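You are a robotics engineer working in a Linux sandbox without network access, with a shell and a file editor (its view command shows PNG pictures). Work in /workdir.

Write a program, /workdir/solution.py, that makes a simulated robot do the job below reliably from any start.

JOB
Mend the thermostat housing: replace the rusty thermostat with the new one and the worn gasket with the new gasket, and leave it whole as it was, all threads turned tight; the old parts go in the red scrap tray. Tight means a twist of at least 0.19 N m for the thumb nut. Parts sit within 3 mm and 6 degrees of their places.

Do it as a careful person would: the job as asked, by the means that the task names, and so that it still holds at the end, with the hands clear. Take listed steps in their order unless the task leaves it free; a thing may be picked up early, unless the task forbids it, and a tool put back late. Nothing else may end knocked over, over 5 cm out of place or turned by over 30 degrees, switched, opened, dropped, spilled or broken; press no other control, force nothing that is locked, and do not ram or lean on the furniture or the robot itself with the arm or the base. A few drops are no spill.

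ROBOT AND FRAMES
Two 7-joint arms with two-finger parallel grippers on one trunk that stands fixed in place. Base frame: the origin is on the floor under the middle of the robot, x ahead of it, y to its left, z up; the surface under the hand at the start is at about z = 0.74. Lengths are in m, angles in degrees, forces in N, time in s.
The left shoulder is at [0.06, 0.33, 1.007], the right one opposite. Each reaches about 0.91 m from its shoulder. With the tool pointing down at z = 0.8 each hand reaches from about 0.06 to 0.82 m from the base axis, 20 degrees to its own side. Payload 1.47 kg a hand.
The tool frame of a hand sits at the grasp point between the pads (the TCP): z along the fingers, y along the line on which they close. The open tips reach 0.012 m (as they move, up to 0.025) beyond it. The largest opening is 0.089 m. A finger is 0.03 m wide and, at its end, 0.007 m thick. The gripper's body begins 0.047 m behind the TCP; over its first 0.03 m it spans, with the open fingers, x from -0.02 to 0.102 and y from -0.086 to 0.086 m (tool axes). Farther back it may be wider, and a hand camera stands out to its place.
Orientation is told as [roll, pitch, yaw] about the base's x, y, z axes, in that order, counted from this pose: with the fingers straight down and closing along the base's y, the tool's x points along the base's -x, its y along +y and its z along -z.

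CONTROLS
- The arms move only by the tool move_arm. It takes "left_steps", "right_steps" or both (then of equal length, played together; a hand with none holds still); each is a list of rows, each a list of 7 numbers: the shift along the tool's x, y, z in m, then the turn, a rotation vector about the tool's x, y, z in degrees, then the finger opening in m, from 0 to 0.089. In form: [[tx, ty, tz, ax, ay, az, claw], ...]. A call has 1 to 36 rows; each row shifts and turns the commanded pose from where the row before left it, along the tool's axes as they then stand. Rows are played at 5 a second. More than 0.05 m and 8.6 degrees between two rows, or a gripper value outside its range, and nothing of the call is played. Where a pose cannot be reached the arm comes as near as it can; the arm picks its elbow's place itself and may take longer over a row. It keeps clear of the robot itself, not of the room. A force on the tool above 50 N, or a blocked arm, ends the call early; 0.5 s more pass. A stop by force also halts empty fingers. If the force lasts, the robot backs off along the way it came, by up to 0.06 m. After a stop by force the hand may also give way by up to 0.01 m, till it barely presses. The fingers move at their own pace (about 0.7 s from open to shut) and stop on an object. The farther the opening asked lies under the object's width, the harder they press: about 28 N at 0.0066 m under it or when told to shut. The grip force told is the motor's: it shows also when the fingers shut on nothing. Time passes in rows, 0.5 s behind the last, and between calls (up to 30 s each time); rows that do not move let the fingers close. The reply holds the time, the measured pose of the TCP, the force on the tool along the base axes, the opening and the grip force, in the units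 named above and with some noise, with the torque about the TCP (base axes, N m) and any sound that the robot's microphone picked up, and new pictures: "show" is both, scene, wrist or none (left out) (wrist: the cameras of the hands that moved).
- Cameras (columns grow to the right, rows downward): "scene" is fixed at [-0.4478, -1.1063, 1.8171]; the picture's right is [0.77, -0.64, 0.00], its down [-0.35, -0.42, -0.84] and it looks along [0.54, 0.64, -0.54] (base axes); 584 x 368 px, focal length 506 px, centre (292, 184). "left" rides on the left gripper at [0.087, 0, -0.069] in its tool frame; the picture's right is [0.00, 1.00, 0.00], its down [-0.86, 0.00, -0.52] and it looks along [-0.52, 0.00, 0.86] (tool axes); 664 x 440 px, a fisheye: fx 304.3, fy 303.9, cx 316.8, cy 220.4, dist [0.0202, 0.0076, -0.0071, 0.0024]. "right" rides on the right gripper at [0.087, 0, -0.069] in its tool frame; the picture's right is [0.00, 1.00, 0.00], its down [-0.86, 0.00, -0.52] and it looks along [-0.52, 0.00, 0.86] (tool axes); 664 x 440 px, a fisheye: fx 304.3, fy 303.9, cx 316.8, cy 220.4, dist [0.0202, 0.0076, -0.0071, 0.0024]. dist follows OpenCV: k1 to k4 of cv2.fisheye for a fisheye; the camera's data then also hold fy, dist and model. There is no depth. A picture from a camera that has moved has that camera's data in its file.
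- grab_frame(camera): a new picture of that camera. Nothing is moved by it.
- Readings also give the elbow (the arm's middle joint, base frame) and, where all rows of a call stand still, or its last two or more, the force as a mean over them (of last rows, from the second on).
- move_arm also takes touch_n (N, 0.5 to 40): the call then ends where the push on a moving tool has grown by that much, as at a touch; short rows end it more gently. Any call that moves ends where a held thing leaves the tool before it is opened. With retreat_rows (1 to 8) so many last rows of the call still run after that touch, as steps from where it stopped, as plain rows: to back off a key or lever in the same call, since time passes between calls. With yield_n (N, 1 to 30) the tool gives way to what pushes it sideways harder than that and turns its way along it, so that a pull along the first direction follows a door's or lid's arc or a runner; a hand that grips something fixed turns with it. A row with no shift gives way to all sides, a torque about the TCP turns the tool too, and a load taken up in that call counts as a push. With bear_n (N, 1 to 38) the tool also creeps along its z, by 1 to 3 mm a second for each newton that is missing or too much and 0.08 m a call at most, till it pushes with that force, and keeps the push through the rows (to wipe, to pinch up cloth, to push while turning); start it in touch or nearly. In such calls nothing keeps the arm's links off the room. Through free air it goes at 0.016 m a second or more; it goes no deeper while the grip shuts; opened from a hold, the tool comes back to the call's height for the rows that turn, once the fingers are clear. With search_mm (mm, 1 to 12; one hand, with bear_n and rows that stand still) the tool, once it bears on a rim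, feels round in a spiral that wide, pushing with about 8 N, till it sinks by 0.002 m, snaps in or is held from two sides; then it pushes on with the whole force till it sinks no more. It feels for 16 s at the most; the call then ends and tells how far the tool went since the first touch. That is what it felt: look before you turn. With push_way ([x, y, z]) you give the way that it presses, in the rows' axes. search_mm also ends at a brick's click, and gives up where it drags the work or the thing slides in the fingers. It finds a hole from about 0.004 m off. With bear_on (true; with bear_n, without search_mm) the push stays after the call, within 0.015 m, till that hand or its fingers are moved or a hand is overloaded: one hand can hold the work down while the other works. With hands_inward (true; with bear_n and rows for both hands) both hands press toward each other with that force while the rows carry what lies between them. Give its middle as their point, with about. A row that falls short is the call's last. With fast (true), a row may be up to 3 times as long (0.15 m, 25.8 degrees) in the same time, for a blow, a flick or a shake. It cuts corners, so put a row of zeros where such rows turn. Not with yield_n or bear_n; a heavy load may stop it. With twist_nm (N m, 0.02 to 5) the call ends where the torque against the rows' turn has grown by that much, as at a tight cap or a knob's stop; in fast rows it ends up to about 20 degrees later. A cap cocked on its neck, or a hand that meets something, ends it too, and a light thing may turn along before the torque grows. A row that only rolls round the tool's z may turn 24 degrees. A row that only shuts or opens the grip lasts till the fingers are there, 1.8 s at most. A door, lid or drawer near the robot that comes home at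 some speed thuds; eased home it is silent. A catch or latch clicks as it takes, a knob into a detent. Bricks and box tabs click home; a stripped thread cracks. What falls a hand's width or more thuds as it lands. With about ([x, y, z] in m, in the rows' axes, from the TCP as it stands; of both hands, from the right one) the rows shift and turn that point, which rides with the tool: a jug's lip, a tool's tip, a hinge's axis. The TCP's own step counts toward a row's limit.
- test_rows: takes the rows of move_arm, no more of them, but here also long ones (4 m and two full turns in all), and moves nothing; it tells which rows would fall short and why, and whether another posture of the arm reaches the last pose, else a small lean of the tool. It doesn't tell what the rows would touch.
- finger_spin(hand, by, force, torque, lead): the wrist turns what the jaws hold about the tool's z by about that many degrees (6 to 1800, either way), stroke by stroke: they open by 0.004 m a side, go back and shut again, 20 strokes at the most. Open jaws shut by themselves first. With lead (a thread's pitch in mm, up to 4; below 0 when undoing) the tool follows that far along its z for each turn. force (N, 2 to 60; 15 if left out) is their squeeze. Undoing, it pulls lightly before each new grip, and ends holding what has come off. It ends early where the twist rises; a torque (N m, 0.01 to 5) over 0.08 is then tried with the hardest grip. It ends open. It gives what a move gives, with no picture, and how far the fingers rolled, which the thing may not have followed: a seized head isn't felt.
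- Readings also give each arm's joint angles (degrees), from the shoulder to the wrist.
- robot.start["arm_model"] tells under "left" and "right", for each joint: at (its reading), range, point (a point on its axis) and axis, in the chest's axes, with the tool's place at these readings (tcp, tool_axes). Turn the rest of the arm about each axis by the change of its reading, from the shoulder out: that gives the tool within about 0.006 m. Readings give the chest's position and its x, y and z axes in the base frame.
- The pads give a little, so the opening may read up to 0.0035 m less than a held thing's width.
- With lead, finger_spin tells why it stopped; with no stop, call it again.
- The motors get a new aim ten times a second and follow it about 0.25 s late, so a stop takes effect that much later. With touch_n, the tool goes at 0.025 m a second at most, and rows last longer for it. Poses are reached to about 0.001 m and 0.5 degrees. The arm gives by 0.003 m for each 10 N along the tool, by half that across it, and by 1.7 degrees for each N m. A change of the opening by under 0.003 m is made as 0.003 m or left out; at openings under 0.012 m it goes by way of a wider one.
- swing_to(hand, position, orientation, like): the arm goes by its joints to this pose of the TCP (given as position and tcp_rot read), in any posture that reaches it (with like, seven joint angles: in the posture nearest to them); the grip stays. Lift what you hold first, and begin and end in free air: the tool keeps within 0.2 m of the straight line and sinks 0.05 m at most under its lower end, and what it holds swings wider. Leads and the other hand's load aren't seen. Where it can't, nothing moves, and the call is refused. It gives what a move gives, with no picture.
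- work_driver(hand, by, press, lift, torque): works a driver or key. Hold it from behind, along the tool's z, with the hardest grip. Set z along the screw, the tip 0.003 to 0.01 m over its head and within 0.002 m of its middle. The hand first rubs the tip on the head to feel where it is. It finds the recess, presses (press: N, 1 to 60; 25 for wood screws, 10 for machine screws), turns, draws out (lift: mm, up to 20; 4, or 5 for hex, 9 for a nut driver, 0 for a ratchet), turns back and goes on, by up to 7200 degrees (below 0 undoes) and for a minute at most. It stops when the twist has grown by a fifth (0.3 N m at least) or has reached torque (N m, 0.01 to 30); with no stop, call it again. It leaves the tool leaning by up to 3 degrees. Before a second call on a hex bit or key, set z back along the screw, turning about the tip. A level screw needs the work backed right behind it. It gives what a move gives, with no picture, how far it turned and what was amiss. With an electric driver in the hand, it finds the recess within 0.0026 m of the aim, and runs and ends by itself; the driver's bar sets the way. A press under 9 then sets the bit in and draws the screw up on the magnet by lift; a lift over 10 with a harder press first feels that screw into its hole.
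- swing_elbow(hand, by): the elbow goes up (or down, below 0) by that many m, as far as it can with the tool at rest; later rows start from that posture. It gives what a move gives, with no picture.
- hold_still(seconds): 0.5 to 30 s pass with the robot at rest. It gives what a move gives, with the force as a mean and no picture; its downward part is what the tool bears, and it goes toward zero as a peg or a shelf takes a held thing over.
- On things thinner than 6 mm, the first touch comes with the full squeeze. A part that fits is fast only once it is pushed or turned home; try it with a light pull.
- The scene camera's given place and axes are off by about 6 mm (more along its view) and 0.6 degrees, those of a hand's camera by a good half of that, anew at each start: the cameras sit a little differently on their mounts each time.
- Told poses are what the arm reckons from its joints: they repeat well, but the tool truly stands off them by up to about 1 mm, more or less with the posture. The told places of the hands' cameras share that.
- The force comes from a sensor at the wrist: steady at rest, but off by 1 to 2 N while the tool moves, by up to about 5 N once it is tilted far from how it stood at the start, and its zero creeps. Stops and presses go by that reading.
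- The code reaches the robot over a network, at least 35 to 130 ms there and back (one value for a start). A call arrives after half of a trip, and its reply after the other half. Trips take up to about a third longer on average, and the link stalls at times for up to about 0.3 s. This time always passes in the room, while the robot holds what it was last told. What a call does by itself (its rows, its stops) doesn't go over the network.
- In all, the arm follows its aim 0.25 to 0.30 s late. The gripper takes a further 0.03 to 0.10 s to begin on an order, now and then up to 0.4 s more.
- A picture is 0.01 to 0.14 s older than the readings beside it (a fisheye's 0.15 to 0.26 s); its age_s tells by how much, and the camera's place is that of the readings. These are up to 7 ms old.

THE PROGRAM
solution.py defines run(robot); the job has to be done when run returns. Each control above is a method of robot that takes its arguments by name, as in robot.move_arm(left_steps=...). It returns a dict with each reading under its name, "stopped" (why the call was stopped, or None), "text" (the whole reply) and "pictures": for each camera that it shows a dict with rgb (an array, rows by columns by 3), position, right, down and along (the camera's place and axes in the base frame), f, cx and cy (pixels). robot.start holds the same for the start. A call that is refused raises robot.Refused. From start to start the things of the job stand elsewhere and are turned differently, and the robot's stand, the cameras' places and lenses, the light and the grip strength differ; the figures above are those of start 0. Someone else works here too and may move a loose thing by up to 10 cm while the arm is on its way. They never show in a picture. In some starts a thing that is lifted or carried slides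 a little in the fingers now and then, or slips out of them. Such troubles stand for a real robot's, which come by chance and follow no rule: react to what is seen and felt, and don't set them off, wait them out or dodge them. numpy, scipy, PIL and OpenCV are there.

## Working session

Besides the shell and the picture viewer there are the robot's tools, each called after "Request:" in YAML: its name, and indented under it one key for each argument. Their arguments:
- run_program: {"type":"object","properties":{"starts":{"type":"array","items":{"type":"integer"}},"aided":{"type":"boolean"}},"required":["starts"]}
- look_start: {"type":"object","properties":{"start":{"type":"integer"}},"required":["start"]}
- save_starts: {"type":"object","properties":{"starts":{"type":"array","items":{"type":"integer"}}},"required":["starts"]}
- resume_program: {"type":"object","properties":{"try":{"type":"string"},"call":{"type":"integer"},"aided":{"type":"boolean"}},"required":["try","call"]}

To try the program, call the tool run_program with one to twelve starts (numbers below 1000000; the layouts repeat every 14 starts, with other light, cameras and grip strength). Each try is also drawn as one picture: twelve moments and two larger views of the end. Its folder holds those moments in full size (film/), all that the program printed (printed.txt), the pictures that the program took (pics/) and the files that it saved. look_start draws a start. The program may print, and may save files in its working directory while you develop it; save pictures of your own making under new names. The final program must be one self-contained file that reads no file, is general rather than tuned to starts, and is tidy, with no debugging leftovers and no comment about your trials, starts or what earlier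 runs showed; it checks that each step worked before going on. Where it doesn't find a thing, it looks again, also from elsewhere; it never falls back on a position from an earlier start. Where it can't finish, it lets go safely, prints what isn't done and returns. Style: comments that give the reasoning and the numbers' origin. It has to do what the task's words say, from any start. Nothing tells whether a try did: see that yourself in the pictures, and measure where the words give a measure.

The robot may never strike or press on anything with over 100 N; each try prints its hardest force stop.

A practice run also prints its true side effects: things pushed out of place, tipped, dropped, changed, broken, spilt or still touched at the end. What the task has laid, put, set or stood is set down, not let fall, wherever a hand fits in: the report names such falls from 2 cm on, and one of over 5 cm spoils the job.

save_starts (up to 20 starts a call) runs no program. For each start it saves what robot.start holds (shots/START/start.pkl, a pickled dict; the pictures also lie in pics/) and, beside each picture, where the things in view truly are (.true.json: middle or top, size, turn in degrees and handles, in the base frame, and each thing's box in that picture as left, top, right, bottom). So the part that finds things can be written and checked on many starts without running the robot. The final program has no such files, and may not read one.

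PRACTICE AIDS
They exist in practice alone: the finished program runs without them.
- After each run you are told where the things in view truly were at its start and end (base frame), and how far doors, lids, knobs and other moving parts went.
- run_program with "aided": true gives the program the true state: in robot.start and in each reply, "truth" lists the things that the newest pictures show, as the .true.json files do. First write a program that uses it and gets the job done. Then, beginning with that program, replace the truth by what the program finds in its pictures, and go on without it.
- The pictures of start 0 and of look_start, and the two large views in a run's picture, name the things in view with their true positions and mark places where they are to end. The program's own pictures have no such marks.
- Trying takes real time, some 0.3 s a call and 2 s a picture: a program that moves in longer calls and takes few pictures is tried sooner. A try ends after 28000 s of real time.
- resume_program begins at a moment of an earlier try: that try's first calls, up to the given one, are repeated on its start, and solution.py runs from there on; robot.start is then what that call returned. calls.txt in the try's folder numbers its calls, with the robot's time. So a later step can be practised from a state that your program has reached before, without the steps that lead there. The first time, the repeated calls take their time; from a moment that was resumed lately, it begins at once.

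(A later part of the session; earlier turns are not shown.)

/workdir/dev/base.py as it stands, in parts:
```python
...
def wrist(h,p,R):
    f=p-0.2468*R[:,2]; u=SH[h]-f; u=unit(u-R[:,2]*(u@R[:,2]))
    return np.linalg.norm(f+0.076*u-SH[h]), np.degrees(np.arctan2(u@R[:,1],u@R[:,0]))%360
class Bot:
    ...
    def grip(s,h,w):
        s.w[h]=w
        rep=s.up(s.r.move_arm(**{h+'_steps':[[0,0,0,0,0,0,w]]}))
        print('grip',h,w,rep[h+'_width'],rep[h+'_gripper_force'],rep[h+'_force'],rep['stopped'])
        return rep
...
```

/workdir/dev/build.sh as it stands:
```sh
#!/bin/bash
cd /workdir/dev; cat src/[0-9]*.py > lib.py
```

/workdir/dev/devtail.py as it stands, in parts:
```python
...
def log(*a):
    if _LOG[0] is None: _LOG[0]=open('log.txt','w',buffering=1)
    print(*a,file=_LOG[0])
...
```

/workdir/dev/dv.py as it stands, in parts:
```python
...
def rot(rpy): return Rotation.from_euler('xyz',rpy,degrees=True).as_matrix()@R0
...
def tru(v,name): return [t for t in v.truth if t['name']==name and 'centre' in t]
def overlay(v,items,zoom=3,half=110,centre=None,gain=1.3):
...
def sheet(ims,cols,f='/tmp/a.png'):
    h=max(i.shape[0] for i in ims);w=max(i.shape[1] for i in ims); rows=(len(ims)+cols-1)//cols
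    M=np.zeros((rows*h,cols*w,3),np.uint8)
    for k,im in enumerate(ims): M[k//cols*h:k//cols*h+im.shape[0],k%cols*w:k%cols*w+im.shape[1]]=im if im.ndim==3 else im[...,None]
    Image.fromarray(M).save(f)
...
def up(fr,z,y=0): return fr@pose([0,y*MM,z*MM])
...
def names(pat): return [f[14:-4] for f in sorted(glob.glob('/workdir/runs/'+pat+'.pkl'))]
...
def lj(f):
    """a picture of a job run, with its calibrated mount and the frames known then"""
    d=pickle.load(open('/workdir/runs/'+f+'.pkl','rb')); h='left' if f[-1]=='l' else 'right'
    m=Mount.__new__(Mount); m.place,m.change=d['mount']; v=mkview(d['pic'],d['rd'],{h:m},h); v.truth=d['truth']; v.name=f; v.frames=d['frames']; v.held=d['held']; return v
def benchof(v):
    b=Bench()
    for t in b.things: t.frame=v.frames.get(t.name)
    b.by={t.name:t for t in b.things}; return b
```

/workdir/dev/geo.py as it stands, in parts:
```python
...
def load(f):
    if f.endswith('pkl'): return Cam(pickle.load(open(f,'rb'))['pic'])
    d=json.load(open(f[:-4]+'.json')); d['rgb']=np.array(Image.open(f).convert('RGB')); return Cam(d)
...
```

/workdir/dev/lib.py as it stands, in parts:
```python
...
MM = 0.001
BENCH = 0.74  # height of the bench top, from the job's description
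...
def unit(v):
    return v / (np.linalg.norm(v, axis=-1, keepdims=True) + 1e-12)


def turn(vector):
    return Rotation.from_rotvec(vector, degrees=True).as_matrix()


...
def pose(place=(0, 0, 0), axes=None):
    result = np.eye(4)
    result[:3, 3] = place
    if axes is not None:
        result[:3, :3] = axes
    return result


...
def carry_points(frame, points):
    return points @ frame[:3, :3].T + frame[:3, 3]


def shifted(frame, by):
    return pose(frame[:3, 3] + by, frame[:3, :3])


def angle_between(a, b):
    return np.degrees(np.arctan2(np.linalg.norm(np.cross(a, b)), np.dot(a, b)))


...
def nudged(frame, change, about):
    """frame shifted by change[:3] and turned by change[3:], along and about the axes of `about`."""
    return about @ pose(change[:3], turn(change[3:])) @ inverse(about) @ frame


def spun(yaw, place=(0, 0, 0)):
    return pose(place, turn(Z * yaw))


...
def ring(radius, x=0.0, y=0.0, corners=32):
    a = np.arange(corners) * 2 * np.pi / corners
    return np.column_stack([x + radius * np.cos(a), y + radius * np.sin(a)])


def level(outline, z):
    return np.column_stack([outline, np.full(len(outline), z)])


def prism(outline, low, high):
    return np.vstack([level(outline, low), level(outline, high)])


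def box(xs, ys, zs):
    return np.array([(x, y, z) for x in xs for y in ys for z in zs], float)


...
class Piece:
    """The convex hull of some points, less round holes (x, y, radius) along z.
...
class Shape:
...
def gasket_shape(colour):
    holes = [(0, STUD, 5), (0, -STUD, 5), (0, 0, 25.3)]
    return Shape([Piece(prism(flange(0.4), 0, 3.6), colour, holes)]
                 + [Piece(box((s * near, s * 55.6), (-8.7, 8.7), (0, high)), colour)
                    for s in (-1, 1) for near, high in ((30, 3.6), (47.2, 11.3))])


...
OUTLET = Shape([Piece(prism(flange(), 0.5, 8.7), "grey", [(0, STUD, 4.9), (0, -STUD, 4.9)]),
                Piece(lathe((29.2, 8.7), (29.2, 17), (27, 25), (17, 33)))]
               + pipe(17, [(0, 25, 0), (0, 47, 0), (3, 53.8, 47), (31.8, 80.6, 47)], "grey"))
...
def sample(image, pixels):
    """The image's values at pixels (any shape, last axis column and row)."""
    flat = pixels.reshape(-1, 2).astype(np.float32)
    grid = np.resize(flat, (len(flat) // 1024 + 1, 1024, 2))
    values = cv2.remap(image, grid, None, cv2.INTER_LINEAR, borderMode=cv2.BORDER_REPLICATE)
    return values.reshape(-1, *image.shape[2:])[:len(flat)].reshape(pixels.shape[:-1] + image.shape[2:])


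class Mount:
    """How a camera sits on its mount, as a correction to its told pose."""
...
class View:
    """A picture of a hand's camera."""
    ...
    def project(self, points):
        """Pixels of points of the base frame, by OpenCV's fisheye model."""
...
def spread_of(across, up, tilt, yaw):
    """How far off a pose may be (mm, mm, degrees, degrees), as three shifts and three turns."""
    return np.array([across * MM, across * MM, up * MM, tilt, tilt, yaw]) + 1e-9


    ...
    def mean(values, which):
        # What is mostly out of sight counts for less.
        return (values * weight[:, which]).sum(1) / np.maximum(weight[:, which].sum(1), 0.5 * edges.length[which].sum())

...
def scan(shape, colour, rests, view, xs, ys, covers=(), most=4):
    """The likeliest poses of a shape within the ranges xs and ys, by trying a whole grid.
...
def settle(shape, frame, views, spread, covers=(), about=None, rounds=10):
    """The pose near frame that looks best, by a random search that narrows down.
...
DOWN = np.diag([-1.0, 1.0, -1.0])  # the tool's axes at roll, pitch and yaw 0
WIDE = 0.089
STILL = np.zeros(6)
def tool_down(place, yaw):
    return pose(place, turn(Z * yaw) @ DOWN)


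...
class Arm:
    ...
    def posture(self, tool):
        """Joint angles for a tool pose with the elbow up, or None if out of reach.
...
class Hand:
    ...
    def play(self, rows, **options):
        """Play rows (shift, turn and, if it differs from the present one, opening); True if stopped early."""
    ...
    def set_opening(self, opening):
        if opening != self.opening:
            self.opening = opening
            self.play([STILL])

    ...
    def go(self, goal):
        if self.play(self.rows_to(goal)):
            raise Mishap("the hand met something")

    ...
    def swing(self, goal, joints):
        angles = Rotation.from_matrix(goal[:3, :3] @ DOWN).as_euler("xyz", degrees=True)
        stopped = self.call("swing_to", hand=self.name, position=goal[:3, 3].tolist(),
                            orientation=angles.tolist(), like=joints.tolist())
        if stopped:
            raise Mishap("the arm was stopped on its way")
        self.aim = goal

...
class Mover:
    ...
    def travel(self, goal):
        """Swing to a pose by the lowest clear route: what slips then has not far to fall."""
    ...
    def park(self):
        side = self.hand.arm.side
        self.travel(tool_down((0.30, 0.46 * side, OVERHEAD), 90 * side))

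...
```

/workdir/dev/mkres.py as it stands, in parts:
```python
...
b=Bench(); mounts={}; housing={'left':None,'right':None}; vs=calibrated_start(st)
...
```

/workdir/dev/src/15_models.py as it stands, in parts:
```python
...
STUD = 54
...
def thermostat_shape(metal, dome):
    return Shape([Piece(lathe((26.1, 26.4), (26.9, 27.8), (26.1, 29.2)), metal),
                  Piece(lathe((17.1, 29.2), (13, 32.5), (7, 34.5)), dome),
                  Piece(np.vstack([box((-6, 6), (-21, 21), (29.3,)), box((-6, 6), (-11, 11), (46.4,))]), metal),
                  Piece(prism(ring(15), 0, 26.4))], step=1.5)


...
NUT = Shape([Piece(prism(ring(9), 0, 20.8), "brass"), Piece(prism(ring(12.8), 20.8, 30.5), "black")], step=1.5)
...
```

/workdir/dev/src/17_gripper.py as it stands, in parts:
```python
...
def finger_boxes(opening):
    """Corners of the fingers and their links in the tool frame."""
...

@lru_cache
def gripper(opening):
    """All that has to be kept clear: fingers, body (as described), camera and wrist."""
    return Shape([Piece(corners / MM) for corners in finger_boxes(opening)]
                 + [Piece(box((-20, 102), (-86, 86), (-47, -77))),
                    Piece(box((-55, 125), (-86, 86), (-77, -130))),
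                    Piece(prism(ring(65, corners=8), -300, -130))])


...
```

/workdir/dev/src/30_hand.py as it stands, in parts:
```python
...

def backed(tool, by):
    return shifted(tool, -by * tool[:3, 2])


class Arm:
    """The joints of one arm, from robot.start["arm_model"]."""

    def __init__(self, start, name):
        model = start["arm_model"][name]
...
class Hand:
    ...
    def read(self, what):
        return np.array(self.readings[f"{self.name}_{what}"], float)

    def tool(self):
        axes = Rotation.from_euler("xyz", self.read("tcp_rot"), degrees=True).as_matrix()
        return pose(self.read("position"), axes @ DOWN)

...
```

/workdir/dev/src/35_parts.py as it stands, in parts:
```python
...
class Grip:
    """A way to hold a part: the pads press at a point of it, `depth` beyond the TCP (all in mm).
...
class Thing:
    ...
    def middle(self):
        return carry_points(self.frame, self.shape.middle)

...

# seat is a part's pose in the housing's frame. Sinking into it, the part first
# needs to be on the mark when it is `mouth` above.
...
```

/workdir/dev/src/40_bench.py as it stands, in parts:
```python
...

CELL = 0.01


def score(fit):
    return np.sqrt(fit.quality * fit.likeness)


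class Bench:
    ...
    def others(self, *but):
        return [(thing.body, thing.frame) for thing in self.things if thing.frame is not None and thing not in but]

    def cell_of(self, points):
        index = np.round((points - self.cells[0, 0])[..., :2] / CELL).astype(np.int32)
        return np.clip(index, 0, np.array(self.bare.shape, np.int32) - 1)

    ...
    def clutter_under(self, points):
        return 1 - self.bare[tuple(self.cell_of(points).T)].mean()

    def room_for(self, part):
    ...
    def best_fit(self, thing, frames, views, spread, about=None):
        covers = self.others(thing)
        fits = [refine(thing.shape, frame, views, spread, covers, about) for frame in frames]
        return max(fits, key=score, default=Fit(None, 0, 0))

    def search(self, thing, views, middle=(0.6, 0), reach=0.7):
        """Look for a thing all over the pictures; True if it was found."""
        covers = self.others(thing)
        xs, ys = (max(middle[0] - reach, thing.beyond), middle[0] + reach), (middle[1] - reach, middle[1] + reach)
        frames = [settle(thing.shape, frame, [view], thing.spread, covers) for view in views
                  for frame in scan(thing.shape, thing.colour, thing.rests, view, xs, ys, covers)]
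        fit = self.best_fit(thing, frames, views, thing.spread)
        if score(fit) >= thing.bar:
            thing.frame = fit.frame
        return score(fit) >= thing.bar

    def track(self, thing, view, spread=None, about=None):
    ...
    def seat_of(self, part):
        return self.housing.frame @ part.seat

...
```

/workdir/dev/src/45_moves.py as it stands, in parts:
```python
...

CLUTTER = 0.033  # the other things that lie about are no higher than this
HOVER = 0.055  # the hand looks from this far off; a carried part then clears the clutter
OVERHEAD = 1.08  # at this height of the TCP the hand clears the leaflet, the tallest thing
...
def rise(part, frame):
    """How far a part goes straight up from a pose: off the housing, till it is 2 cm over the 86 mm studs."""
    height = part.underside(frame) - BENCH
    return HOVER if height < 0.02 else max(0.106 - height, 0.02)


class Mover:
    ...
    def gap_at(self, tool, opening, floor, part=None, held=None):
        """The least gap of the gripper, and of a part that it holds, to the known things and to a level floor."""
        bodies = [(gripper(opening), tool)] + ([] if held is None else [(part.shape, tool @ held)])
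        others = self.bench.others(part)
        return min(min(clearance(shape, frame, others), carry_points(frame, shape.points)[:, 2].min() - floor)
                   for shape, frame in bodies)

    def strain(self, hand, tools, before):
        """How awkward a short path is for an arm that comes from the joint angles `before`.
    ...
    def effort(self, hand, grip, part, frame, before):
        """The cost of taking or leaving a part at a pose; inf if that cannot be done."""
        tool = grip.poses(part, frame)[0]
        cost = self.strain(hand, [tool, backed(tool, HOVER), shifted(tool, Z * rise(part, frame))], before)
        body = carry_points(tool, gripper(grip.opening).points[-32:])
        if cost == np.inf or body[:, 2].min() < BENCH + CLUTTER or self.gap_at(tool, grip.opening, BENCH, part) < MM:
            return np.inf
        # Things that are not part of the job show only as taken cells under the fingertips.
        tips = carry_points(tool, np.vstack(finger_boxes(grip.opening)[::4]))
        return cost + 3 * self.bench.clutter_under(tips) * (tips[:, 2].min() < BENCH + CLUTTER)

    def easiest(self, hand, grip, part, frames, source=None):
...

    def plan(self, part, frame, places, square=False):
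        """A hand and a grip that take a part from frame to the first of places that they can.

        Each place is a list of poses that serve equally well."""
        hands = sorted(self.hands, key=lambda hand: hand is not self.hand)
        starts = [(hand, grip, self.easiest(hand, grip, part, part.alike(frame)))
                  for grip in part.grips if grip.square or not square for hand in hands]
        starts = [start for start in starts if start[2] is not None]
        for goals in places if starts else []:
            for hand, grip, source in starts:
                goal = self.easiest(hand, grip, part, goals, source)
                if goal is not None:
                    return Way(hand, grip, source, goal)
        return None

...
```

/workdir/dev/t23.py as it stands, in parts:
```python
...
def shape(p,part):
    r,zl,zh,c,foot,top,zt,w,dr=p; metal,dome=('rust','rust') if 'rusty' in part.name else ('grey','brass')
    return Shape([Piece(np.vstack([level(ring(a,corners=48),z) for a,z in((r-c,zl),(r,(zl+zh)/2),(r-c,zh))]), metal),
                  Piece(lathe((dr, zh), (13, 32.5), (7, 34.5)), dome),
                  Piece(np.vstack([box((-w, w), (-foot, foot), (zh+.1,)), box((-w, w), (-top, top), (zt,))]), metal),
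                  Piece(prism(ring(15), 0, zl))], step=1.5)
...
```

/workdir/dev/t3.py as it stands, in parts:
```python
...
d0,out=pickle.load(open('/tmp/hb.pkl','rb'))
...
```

```bash
cd /workdir/dev; cat > t26.py <<'E'
from dv import *
N=names('019_start12/[0-9]*'); ims=[]
for n in N:
    d=pickle.load(open('/workdir/runs/'+n+'.pkl','rb')); m=Mount.__new__(Mount); m.place,m.change=d['mount']
    v=View.__new__(View); v.picture=d['pic']; v.mount=m; rd=d['rd']; v.tool=pose(rd['left_position'],rot(rd['left_tcp_rot'])); p=v.picture
    v.told=pose(carry_points(v.tool,m.place),np.array([p['right'],p['down'],p['along']]).T)
    R=pose(rd['right_position'],rot(rd['right_tcp_rot']))
    # orthographic resampling in the plane through the tool's axis that faces the camera
    e=unit((v.told[:3,3]-R[:3,3])*(1,1,0)); side=np.cross(Z,e)
    a,zz=np.meshgrid(np.arange(-150,150,0.75),np.arange(360,-40,-0.75))
    P=R[:3,3]+a[...,None]*MM*side+zz[...,None]*MM*Z
    im=np.clip(sample(p['rgb'].astype(np.float32),v.project(P))*1.2,0,255).astype(np.uint8)
    for k in range(-150,150,50): cv2.line(im,(int((k+150)/.75),0),(int((k+150)/.75),im.shape[0]),(255,255,0) if k else (255,0,0),1)
    for k in range(0,360,50): cv2.line(im,(0,int((360-k)/.75)),(im.shape[1],int((360-k)/.75)),(255,255,0) if k else (255,0,0),1)
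    print(n,'tool x along picture right',R[:3,0]@side); ims.append(im)
sheet(ims[:3],3)
E
python3 t26.py
```

```text
Traceback (most recent call last):
  File "/workdir/dev/t26.py", line 16, in <module>
    sheet(ims[:3],3)
    ~~~~~^^^^^^^^^^^
  File "/workdir/dev/dv.py", line 36, in sheet
    h=max(i.shape[0] for i in ims);w=max(i.shape[1] for i in ims); rows=(len(ims)+cols-1)//cols
ValueError: max() iterable argument is empty
```

```bash
cd /workdir/dev; cat > e2.py <<'E'
def script(job,b):
    b.new_thermostat.frame=None
    l,r=job.hands; l.set_opening(WIDE); job.park()
    for yaw,op in((0,0.089),(90,0.089),(-90,0.03)):
        goal=tool_down((0.42,-0.12,0.86),yaw); job.hand=r; job.travel(goal); r.set_opening(op)
        job.hand=l
        if yaw==0:
            ax=turn(X*-75)@turn(Z*90)@DOWN
            cam=np.array([0.42,0.24,1.03]); tool=pose(cam-ax@np.array([0.087,0,-0.069]),ax); l.swing(tool,l.arm.posture(tool))
            l.go(nudged(l.aim,np.array([0,0,0,-30,0,0]),pose(cam))); l.play([STILL,STILL])
        l.play([STILL],show='wrist')
E
python3 mkres.py 017_start12 192 e2.py
```

```text
(no output)
```

Request:
resume_program:
  try: "runs/017_start12"
  call: 192
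  aided: true

```text
start 12: the program ran to its end; ended at 396 s after 11 calls; force stops 0; side effects: none; picture: runs/020_start12/film.png
truly, at the start (base frame, m): new thermostat middle [0.449, 0.012, 0.763], turned -144.0 degrees; new gasket middle [0.802, -0.241, 0.757], turned 39.0 degrees; water outlet middle [0.7, 0.17, 0.855], turned -90.0 degrees; thumb nut middle [0.695, 0.224, 0.834], turned -90.0 degrees; thumb nut middle [0.695, 0.116, 0.834], turned -90.0 degrees; worn gasket middle [0.695, 0.17, 0.81], turned -90.0 degrees; red scrap tray top [0.643, 0.434, 0.744], turned -104.0 degrees; belt pulley middle [0.567, -0.23, 0.749], turned -92.0 degrees; drilled block middle [0.675, -0.04, 0.756], turned -90.0 degrees
truly, at the end (base frame, m): new thermostat middle [0.472, 0.042, 0.761], turned -155.0 degrees; new gasket middle [0.802, -0.241, 0.757], turned 39.0 degrees; water outlet middle [0.534, 0.163, 0.787], turned -60.0 degrees; thumb nut middle [0.519, 0.27, 0.756], turned 12.0 degrees; thumb nut middle [0.539, 0.051, 0.756], turned 28.0 degrees; rusty thermostat middle [0.654, 0.358, 0.767], turned -74.0 degrees; worn gasket middle [0.65, 0.461, 0.75], turned -104.0 degrees; red scrap tray top [0.643, 0.434, 0.744], turned -104.0 degrees; belt pulley middle [0.567, -0.23, 0.749], turned -92.0 degrees; drilled block middle [0.675, -0.04, 0.756], turned -90.0 degrees; ribbed board middle [0.743, -0.203, 0.748], turned -73.0 degrees; red scrap tray middle [0.643, 0.434, 0.752], turned -104.0 degrees
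```

```bash
cd /workdir/dev; sed -i 's/019_start12/020_start12/' t26.py; python3 t26.py
```

```text
020_start12/198l tool x along picture right 0.9999864721137368
020_start12/200l tool x along picture right -0.002035669859020502
020_start12/203l tool x along picture right -0.002009736580957488
```

View /tmp/a.png

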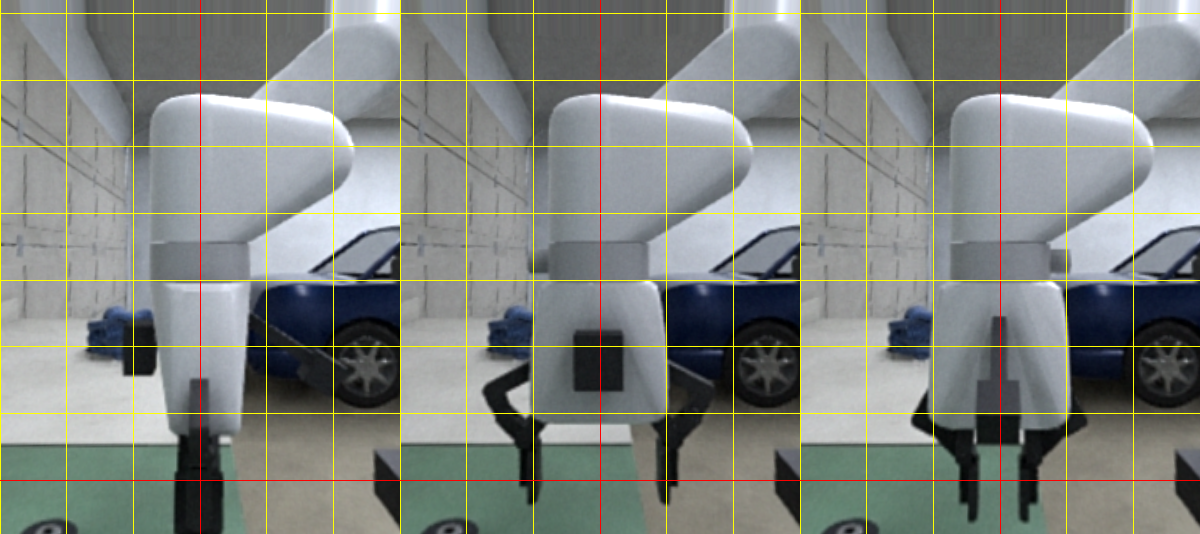

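```bash
cd /workdir/dev; cat > t27.py <<'E'
from dv import *
for name,sh,com in(('outlet',OUTLET,(3,0,25)),('outlet',OUTLET,(5,0,35)),('gasket',gasket_shape('blue'),(0,0,2.5))):
    P=sh.points*1e3-com; out=[]; rng=np.random.default_rng(0)
    for k in range(300):
        d=unit(rng.normal(size=3)); h=(P@d).max()
        for s in np.geomspace(0.1,0.002,40):
            T=unit(d+s*rng.normal(size=(30,3))); H=(T@P.T).max(1)
            if H.min()<h: d,h=T[H.argmin()],H.min()
        for o in out:
            if angle_between(o[0],d)<8: o[2]+=1; break
        else: out.append([d,h,1])
    print(name,[(round(angle_between(d,-Z)),round(np.degrees(np.arctan2(d[1],d[0]))),round(h),n) for d,h,n in sorted(out,key=lambda o:-o[2])[:9]])
E
python3 t27.py
```

```text
outlet [(0, 19, 25, 74), (117, -155, 29, 46), (87, 22, 37, 46), (87, -25, 36, 42), (117, 155, 29, 34), (117, 175, 29, 24), (117, -174, 29, 23), (86, -11, 37, 5), (85, 4, 37, 4)]
outlet [(117, -162, 26, 64), (0, 19, 35, 55), (86, 20, 35, 49), (117, 162, 26, 48), (87, -25, 35, 45), (117, -174, 26, 15), (117, 174, 26, 15), (85, -4, 36, 3), (127, 134, 30, 2)]
gasket [(0, 146, 3, 161), (180, -27, 9, 131), (10, 39, 11, 3), (12, 141, 13, 2), (21, -39, 20, 1), (90, 39, 49, 1), (90, -39, 49, 1)]
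```

```bash
cd /workdir/dev; python3 - <<'E'
def sub(f,a,b):
    s=open('src/'+f).read(); assert s.count(a)==1,(f,a,s.count(a)); open('src/'+f,'w').write(s.replace(a,b))
sub('15_models.py','''                  Piece(prism(ring(15), 0, 26.4))], step=1.5)''','''                  Piece(prism(np.vstack([ring(14), [(x, y) for x in (-15.7, 15.7) for y in (-5, 5)]]), 3.3, 26.4), metal),
                  Piece(prism(ring(6.5, corners=16), 0, 3.3), dome)], step=1.5)''')
sub('17_gripper.py','''@lru_cache
def gripper(opening):
    """All that has to be kept clear: fingers, body (as described), camera and wrist."""
    return Shape([Piece(corners / MM) for corners in finger_boxes(opening)]
                 + [Piece(box((-20, 102), (-86, 86), (-47, -77))),
                    Piece(box((-55, 125), (-86, 86), (-77, -130))),
                    Piece(prism(ring(65, corners=8), -300, -130))])
''','''# Behind the fingers, as one hand's camera sees the other hand: the body, the finger links,
# a box on its back, the camera on its stalk, and the wrist with its bulge to any side.
BODY = Shape([Piece(np.vstack([box((-22, 28), (-52, 52), (-45,)), box((-37, 37), (-52, 52), (-150,))])),
              Piece(box((-14, 14), (-88, 88), (-47, -92))),
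              Piece(box((-58, -30), (-20, 20), (-78, -122))),
              Piece(np.vstack([box((70, 104), (-20, 20), (-50, -98)), box((35,), (-6, 6), (-128,))])),
              Piece(np.vstack([level(ring(55, corners=12), -150), prism(ring(115, corners=12), -270, -220),
                               level(ring(55, corners=12), -300)]))])


@lru_cache
def gripper(opening):
    return Shape([Piece(corners / MM) for corners in finger_boxes(opening)] + BODY.pieces)
''')
sub('30_hand.py','''def backed(tool, by):
    return shifted(tool, -by * tool[:3, 2])
''','''def backed(tool, by):
    return shifted(tool, -by * tool[:3, 2])


def lifted(tool, by):
    """The tool moved as straight up as it can go along its pads."""
    return shifted(tool, by * unit(Z - tool[2, 1] * tool[:3, 1]))
''')
sub('45_moves.py','''        cost = self.strain(hand, [tool, backed(tool, HOVER), shifted(tool, Z * rise(part, frame))], before)
        body = carry_points(tool, gripper(grip.opening).points[-32:])
        if cost == np.inf or body[:, 2].min() < BENCH + CLUTTER or self.gap_at(tool, grip.opening, BENCH, part) < MM:
            return np.inf
        # Things that are not part of the job show only as taken cells under the fingertips.
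        tips = carry_points(tool, np.vstack(finger_boxes(grip.opening)[::4]))
        return cost + 3 * self.bench.clutter_under(tips) * (tips[:, 2].min() < BENCH + CLUTTER)
''','''        body = carry_points(tool, BODY.wire)
        if body[:, 2].min() < BENCH + 8 * MM or self.bench.clutter_under(body) > 0.1:
            return np.inf
        cost = self.strain(hand, [tool, lifted(tool, HOVER), shifted(tool, Z * rise(part, frame))], before)
        if cost == np.inf or self.gap_at(tool, grip.opening, BENCH, part) < MM:
            return np.inf
        tips = carry_points(tool, np.vstack(finger_boxes(grip.opening)[::4]))
        return cost + 3 * self.bench.clutter_under(tips)
''')
sub('45_moves.py','''CLUTTER = 0.033  # the other things that lie about are no higher than this
''','')
sub('40_bench.py','''CELL = 0.01
''','''CELL = 0.01
CLUTTER = 0.033  # the other things that lie about are no higher than this
ASKEW = spread_of(5, 5, 12, 12)
''')
sub('40_bench.py','''        return 1 - self.bare[tuple(self.cell_of(points).T)].mean()
''','''        """Of the points that are low enough to meet clutter, the share that is not over bare bench."""
        low = points[points[:, 2] < BENCH + CLUTTER]
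        return 1 - self.bare[tuple(self.cell_of(low).T)].mean() if len(low) else 0
''')
sub('45_moves.py','''    def plan(self, part, frame, places, square=False):
        """A hand and a grip that take''','''    def plan(self, part, frame, places, grips):
        """A hand and one of grips that take''')
sub('45_moves.py','''                  for grip in part.grips if grip.square or not square for hand in hands]''','''                  for grip in grips for hand in hands]''')
sub('40_bench.py','''    def search(self, thing, views, middle=(0.6, 0), reach=0.7):
        """Look for a thing all over the pictures; True if it was found."""
        covers = self.others(thing)
        xs, ys = (max(middle[0] - reach, thing.beyond), middle[0] + reach), (middle[1] - reach, middle[1] + reach)
        frames = [settle(thing.shape, frame, [view], thing.spread, covers) for view in views
                  for frame in scan(thing.shape, thing.colour, thing.rests, view, xs, ys, covers)]
        fit = self.best_fit(thing, frames, views, thing.spread)
        if score(fit) >= thing.bar:
            thing.frame = fit.frame
        return score(fit) >= thing.bar
''','''    def guesses(self, thing, rests, view, middle, reach):
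        xs, ys = (max(middle[0] - reach, thing.beyond), middle[0] + reach), (middle[1] - reach, middle[1] + reach)
        return scan(thing.shape, thing.colour, rests, view, xs, ys, self.others(thing))

    def fit_upright(self, thing, views, middle, reach):
        frames = [settle(thing.shape, frame, [view], thing.spread, self.others(thing)) for view in views
                  for frame in self.guesses(thing, thing.rests, view, middle, reach)]
        return self.best_fit(thing, frames, views, thing.spread)

    def fit_askew(self, part, frames, views):
        for spread in (ASKEW, ASKEW / 2):
            frames = [settle(part.shape, frame, views, spread, self.others(part)) for frame in frames]
        return self.best_fit(part, frames, views, ASKEW / 2)

    def fit_fallen(self, part, views, middle, reach):
        """A part that fell may lie any way round, on the bench or on top of the housing."""
        frames = [frame for view in views for rests in (part.rests, part.fallen_rests())
                  for frame in self.guesses(part, rests, view, middle, reach)]
        frames += [shifted(self.seat_of(part), Z * height * MM) for height in (0, 5, 10, 15, 20)]
        return self.fit_askew(part, frames, views)

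    def search(self, thing, views, middle=(0.6, 0), reach=0.7):
        """Look for a thing all over the pictures; True if it was found."""
        fit = self.fit_upright(thing, views, middle, reach)
        if score(fit) >= thing.bar:
            thing.frame = fit.frame
        return score(fit) >= thing.bar
''')
s=open('src/35_parts.py').read()
i=s.index('# seat is a part')
s=s[:i]+'''class Part(Thing):
    """A thing that the hands move.

    seat   its pose in the housing's frame
    mouth  how far over the seat it first needs to be on the mark
    grips  ways to hold it while it stands, the best first
    waist  a round place to hold it by when it lies: point, depth, width and opening as in Grip
    lying  how it can come to rest, as (tilt, side that is down)
    stages the tilts at which it can be let go on its way back to standing"""

    def tilt(self):
        return angle_between(self.frame[:3, 2], Z)

    def low_side(self):
        return np.degrees(np.arctan2(-self.frame[2, 1], -self.frame[2, 0]))

    def resting(self, tilt, side):
        """Its pose when it rests at the origin with that tilt."""
        axes = turn(Y * tilt) @ turn(-Z * side)
        return pose((*-(axes @ self.shape.middle)[:2], -(self.shape.points @ axes[2]).min()), axes)

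    def fallen_rests(self):
        return [spun(yaw) @ self.resting(*way) for way in self.lying for yaw in range(0, 360, 20)]

    def square_grips(self):
        return [grip for grip in self.grips if grip.square]

    def closing_yaw(self):
        return self.low_side()

    def waist_grips(self):
        """Grips that close on a level line, about which the lying part can be turned up."""
        point, depth, width, opening = self.waist
        return [Grip(point, self.closing_yaw() + side, depth, width, opening, lean)
                for lean in sorted(range(-175, 180, 5), key=abs) for side in (0, 180)]


class Nut(Part):
    mouth = 8 * MM
    grips = [Grip((0, 0, 27), 0, 16, 25.7, 34, lean) for lean in (0, 20, -20)]
    waist, lying, stages = ((0, 0, 25.6), 18, 25.7, 40), [(80, 0), (180, 0)], (0, 80, 120)

    def __init__(self, side):
        super().__init__(f"{'left' if side > 0 else 'right'} thumb nut", NUT, "black", 15, 15,
                         spread_of(2, 0.3, 0, 0), 0.45)
        self.seat = pose(np.array([0, side * STUD, 78]) * MM)
        self.threaded = self.tight = True


class Outlet(Part):
    seat, mouth = pose(Z * 68 * MM), 18 * MM
    grips = [Grip((3, 0, 50), yaw, 15, 33.9, 52, lean) for lean in (0, 20, -20) for yaw in (0, 180)]
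    waist, lying, stages = ((3, 0, 50), 15, 33.9, 52), [(87, 23), (87, -23), (117, 160), (117, -160)], (0, 25)

    def __init__(self):
        super().__init__("water outlet", OUTLET, "grey", 360, 10, spread_of(4, 0.3, 0, 5), 0.4)

    def closing_yaw(self):
        """The pipe's bend leaves only its flanks to the pads."""
        return 0


class Gasket(Part):
    seat, mouth = pose(Z * 64 * MM), 22 * MM
    # It is held by a tab, best with the camera over the ring. Leaning fingers take the
    # tab with their lower corner, which would otherwise meet the bench.
    grips = [Grip((-51.5, 0, 6), yaw, 20, 17.8, 30, lean, roll, -9 * np.sign(lean))
             for roll in (0, 10, -10) for lean in (0, 12, -12, 24, -24, 36, -36) for yaw in (180, 0)]
    waist, lying, stages = ((-51.5, 0, 6), 20, 17.8, 30), [(180, 0)], (0,)

    def __init__(self, name, colour):
        super().__init__(name, gasket_shape(colour), colour, 180, 10, spread_of(5, 6, 8, 6), 0.6)
        # It often lies with one side on something else.
        self.rests = [shifted(rest, Z * 6 * MM) for rest in self.rests]

    def closing_yaw(self):
        return 0


class Thermostat(Part):
    seat, mouth = pose(Z * 34.5 * MM), 4 * MM
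    # It is held by its bridge, with the lower corners of the fingers just over the dome.
    grips = [Grip((0, 0, max(35, 33.5 + abs(lean) / 4)), 90, 25, 11.9, 28, lean)
             for lean in (0, 10, -10, 20, -20, 30, -30)]
    waist, stages = ((0, 0, 27.8), 12, 53.8, 70), (0, 59, 129)
    lying = [(tilt, side) for tilt in (59, 129) for side in (0, 45, 90, 135)] + [(180, 0)]

    def __init__(self, name, metal, dome):
        super().__init__(name, thermostat_shape(metal, dome), dome, 180, 30, spread_of(3, 0.3, 0, 20), 0.55)
'''
open('src/35_parts.py','w').write(s)
E
./build.sh; cat > t28.py <<'E'
from dv import *
ims=[]
def test(ns,name,middle):
    V=[lj(n) for n in ns]; b=benchof(V[0]); part=b.by[name]; part.frame=None; t0=time.time()
    t=tru(V[0],name)[0]; up=b.fit_upright(part,V,middle,0.2); f=b.fit_fallen(part,V,middle,0.2)
    print(ns,'upright %.2f fallen q%.2f l%.2f s%.2f'%(score(up),f.quality,f.likeness,score(f)),'tilt %.0f/%d'%(angle_between(f.frame[:3,2],Z),t['tilt']),((t['centre']-carry_points(f.frame,part.shape.middle))*1e3).round(1),'%.1fs'%(time.time()-t0))
    for v in V: ims.append(overlay(v,[(part.shape,f.frame)],2.5 if 'therm' in name else 1,40 if 'therm' in name else 100))
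test(['018_start12/194l','018_start12/200l'],'new thermostat',(0.45,0.01))
test(['018_start12/196l','018_start12/198l'],'new thermostat',(0.45,0.01))
test(['017_start12/194l','017_start12/196l'],'new thermostat',(0.45,0.01))
test(['015_start13/282l','015_start13/284l'],'new thermostat',(0.57,-0.03))
test(['018_start12/267l','018_start12/269l'],'water outlet',(0.55,0.17))
test(['018_start12/263l','018_start12/265l'],'water outlet',(0.55,0.17))
sheet(ims,6)
E
python3 t28.py
```

```text
['018_start12/194l', '018_start12/200l'] upright 0.22 fallen q0.66 l0.58 s0.62 tilt 58/59 [-0.7  0.3  0. ] 7.9s
['018_start12/196l', '018_start12/198l'] upright 0.33 fallen q0.63 l0.69 s0.66 tilt 59/59 [-0.7  0.6 -0.1] 8.9s
['017_start12/194l', '017_start12/196l'] upright 0.27 fallen q0.63 l0.50 s0.56 tilt 61/59 [-0.8 -0.   3.9] 7.7s
['015_start13/282l', '015_start13/284l'] upright 0.23 fallen q0.58 l0.55 s0.56 tilt 125/129 [-0.6 -0.1  0.7] 8.1s
['018_start12/267l', '018_start12/269l'] upright 0.24 fallen q0.62 l0.60 s0.61 tilt 77/78 [ 0.   0.2 -1.7] 9.0s
['018_start12/263l', '018_start12/265l'] upright 0.25 fallen q0.43 l0.41 s0.42 tilt 1/78 [-62.3  90.5 -60.2] 8.1s
```

View /tmp/a.png

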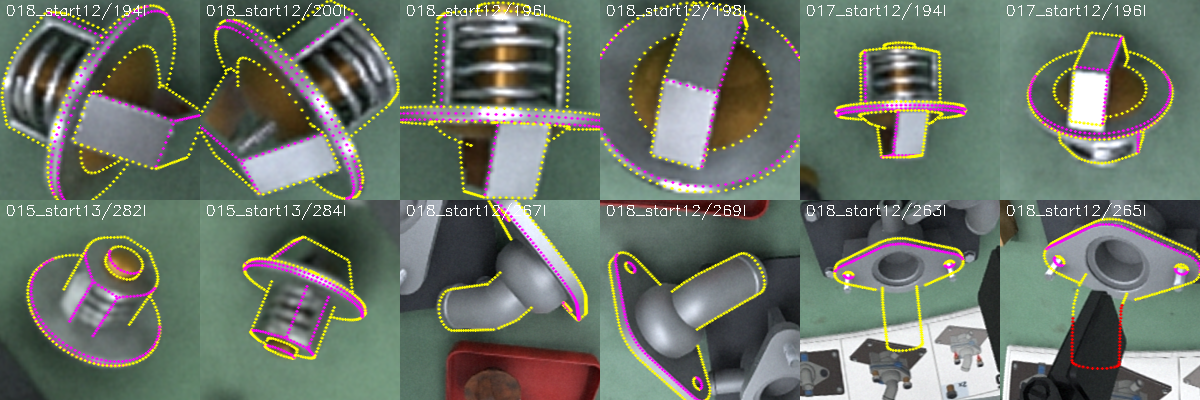

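```bash
cd /workdir; python3 - <<'E'
import re,glob
for f in sorted(glob.glob('runs/01[57]_start*/log.txt')):
    L=open(f).read().split('\n'); out=[]; mode=None; tot=0; prev=None
    for l in L:
        if l.startswith(('RUN_DOWN','UNSCREW')): mode=l[:3]; tot=0; n=0
        elif re.match('^[A-Z]',l) and mode: out.append(f'{mode} {tot:.0f}/{n}'); mode=None
        m=re.search(r'a\[\s*\S+\s+\S+\s+(\S+)\s*\].* w(\d+\.\d).*J7 (\S+)',l)
        if m:
            j=float(m[3])
            if mode and float(m[2])<29 and abs(float(m[1]))>5: tot+=abs(j-prev); n+=1
            prev=j
        else:
            m=re.search(r'J7 (\S+)',l)
            if m: prev=float(m[1])
    print(f[5:17],out)
E
grep -A7 -E "^TIGHTEN" runs/017_start1/log.txt | grep -E "TIGHT|twist" | cut -c1-150 | sed -E 's/ +/ /g'; for s in 13 2 7; do grep -A9 -E "^TIGHTEN" runs/017_start$s/log.txt | grep -E "TIGHT|twist_nm=0.3" | sed -E 's/.* (T[-0-9.]+) J7 (\S+) (STOP)?.*/\1 \2 \3/' | tr '\n' ' '; echo; done
```

```text
015_start0/l ['UNS 2205/8', 'UNS 2201/8', 'RUN 1809/7', 'RUN 1819/7']
015_start1/l ['UNS 2195/8', 'UNS 2238/8']
015_start13/ ['UNS 2217/8', 'UNS 2208/8']
015_start6/l ['UNS 2210/8', 'UNS 2194/8', 'RUN 1821/7', 'RUN 1817/7']
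017_start1/l ['UNS 2190/8', 'UNS 2237/8', 'RUN 1816/7', 'RUN 1542/6']
017_start10/ ['UNS 2211/8', 'UNS 2271/8']
017_start12/ ['UNS 2201/8', 'UNS 2221/8']
017_start13/ ['UNS 2216/8', 'UNS 2197/8', 'RUN 1840/7', 'RUN 1827/7']
017_start2/l ['UNS 2196/8', 'UNS 2271/8', 'RUN 1830/7', 'RUN 1846/7']
017_start7/l ['UNS 2223/8', 'UNS 2209/8', 'RUN 1867/7', 'RUN 1832/7']
TIGHTEN left thumb nut
 310 586.8 r 8r d[0. 0. 0.] a[ 0. 0. 32.] twist_nm=0.3 -> [594.8 24.3 866.2] rot[ 0.1 -0.1 -19.5] w25.6 F[-0.6 -0.6 -0.7] T-0.16 J7 -129 STOP st
TIGHTEN right thumb nut
 362 690.2 r 8r d[0. 0. 0.] a[ 0. 0. 32.] twist_nm=0.3 -> [594.7 -83.3 865.4] rot[ -0.1 0. -44. ] w26.0 F[-0.9 -0.7 -0.2] T0.02 J7 -114 
 363 692.4 r 8r d[0. 0. 0.] a[ 0. 0. 32.] twist_nm=0.3 -> [594.9 -83.2 865.3] rot[ -0.1 0.1 -76.2] w26.0 F[ 1.7 0.8 -0.2] T0.04 J7 -84 
 364 694.6 r 8r d[0. 0. 0.] a[ 0. 0. 32.] twist_nm=0.3 -> [595.1 -83.4 865.3] rot[ -0.2 0.2 -108. ] w26.0 F[ 1.4 1.5 -0.4] T0.03 J7 -55 
 365 696.8 r 8r d[0. 0. 0.] a[ 0. 0. 32.] twist_nm=0.3 -> [595.2 -83.5 865.2] rot[ -0.1 0.3 -140.4] w26.0 F[ 1.7 0.1 -0.3] T0.03 J7 -25 
TIGHTEN left thumb nut
 384 728.2 r 8r d[0. 0. 0.] a[ 0. 0. 32.] twist_nm=0.3 -> [594.7 24.2 866.1] rot[-0.2 0. 1.8] w25.6 F[-0.4 -0.9 -0.6] T-0.13 J7 -133 STOP stopp
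TIGHTEN left thumb nut T-0.18 -136 STOP TIGHTEN right thumb nut T-0.17 -126 STOP TIGHTEN left thumb nut T-0.22 -153 STOP 
TIGHTEN left thumb nut T-0.22 132 STOP TIGHTEN right thumb nut T-0.18 137 STOP TIGHTEN left thumb nut T-0.23 152 STOP 
TIGHTEN left thumb nut T-0.09 126 STOP TIGHTEN right thumb nut T-0.14 139 STOP TIGHTEN left thumb nut T-0.11 149 STOP 
```

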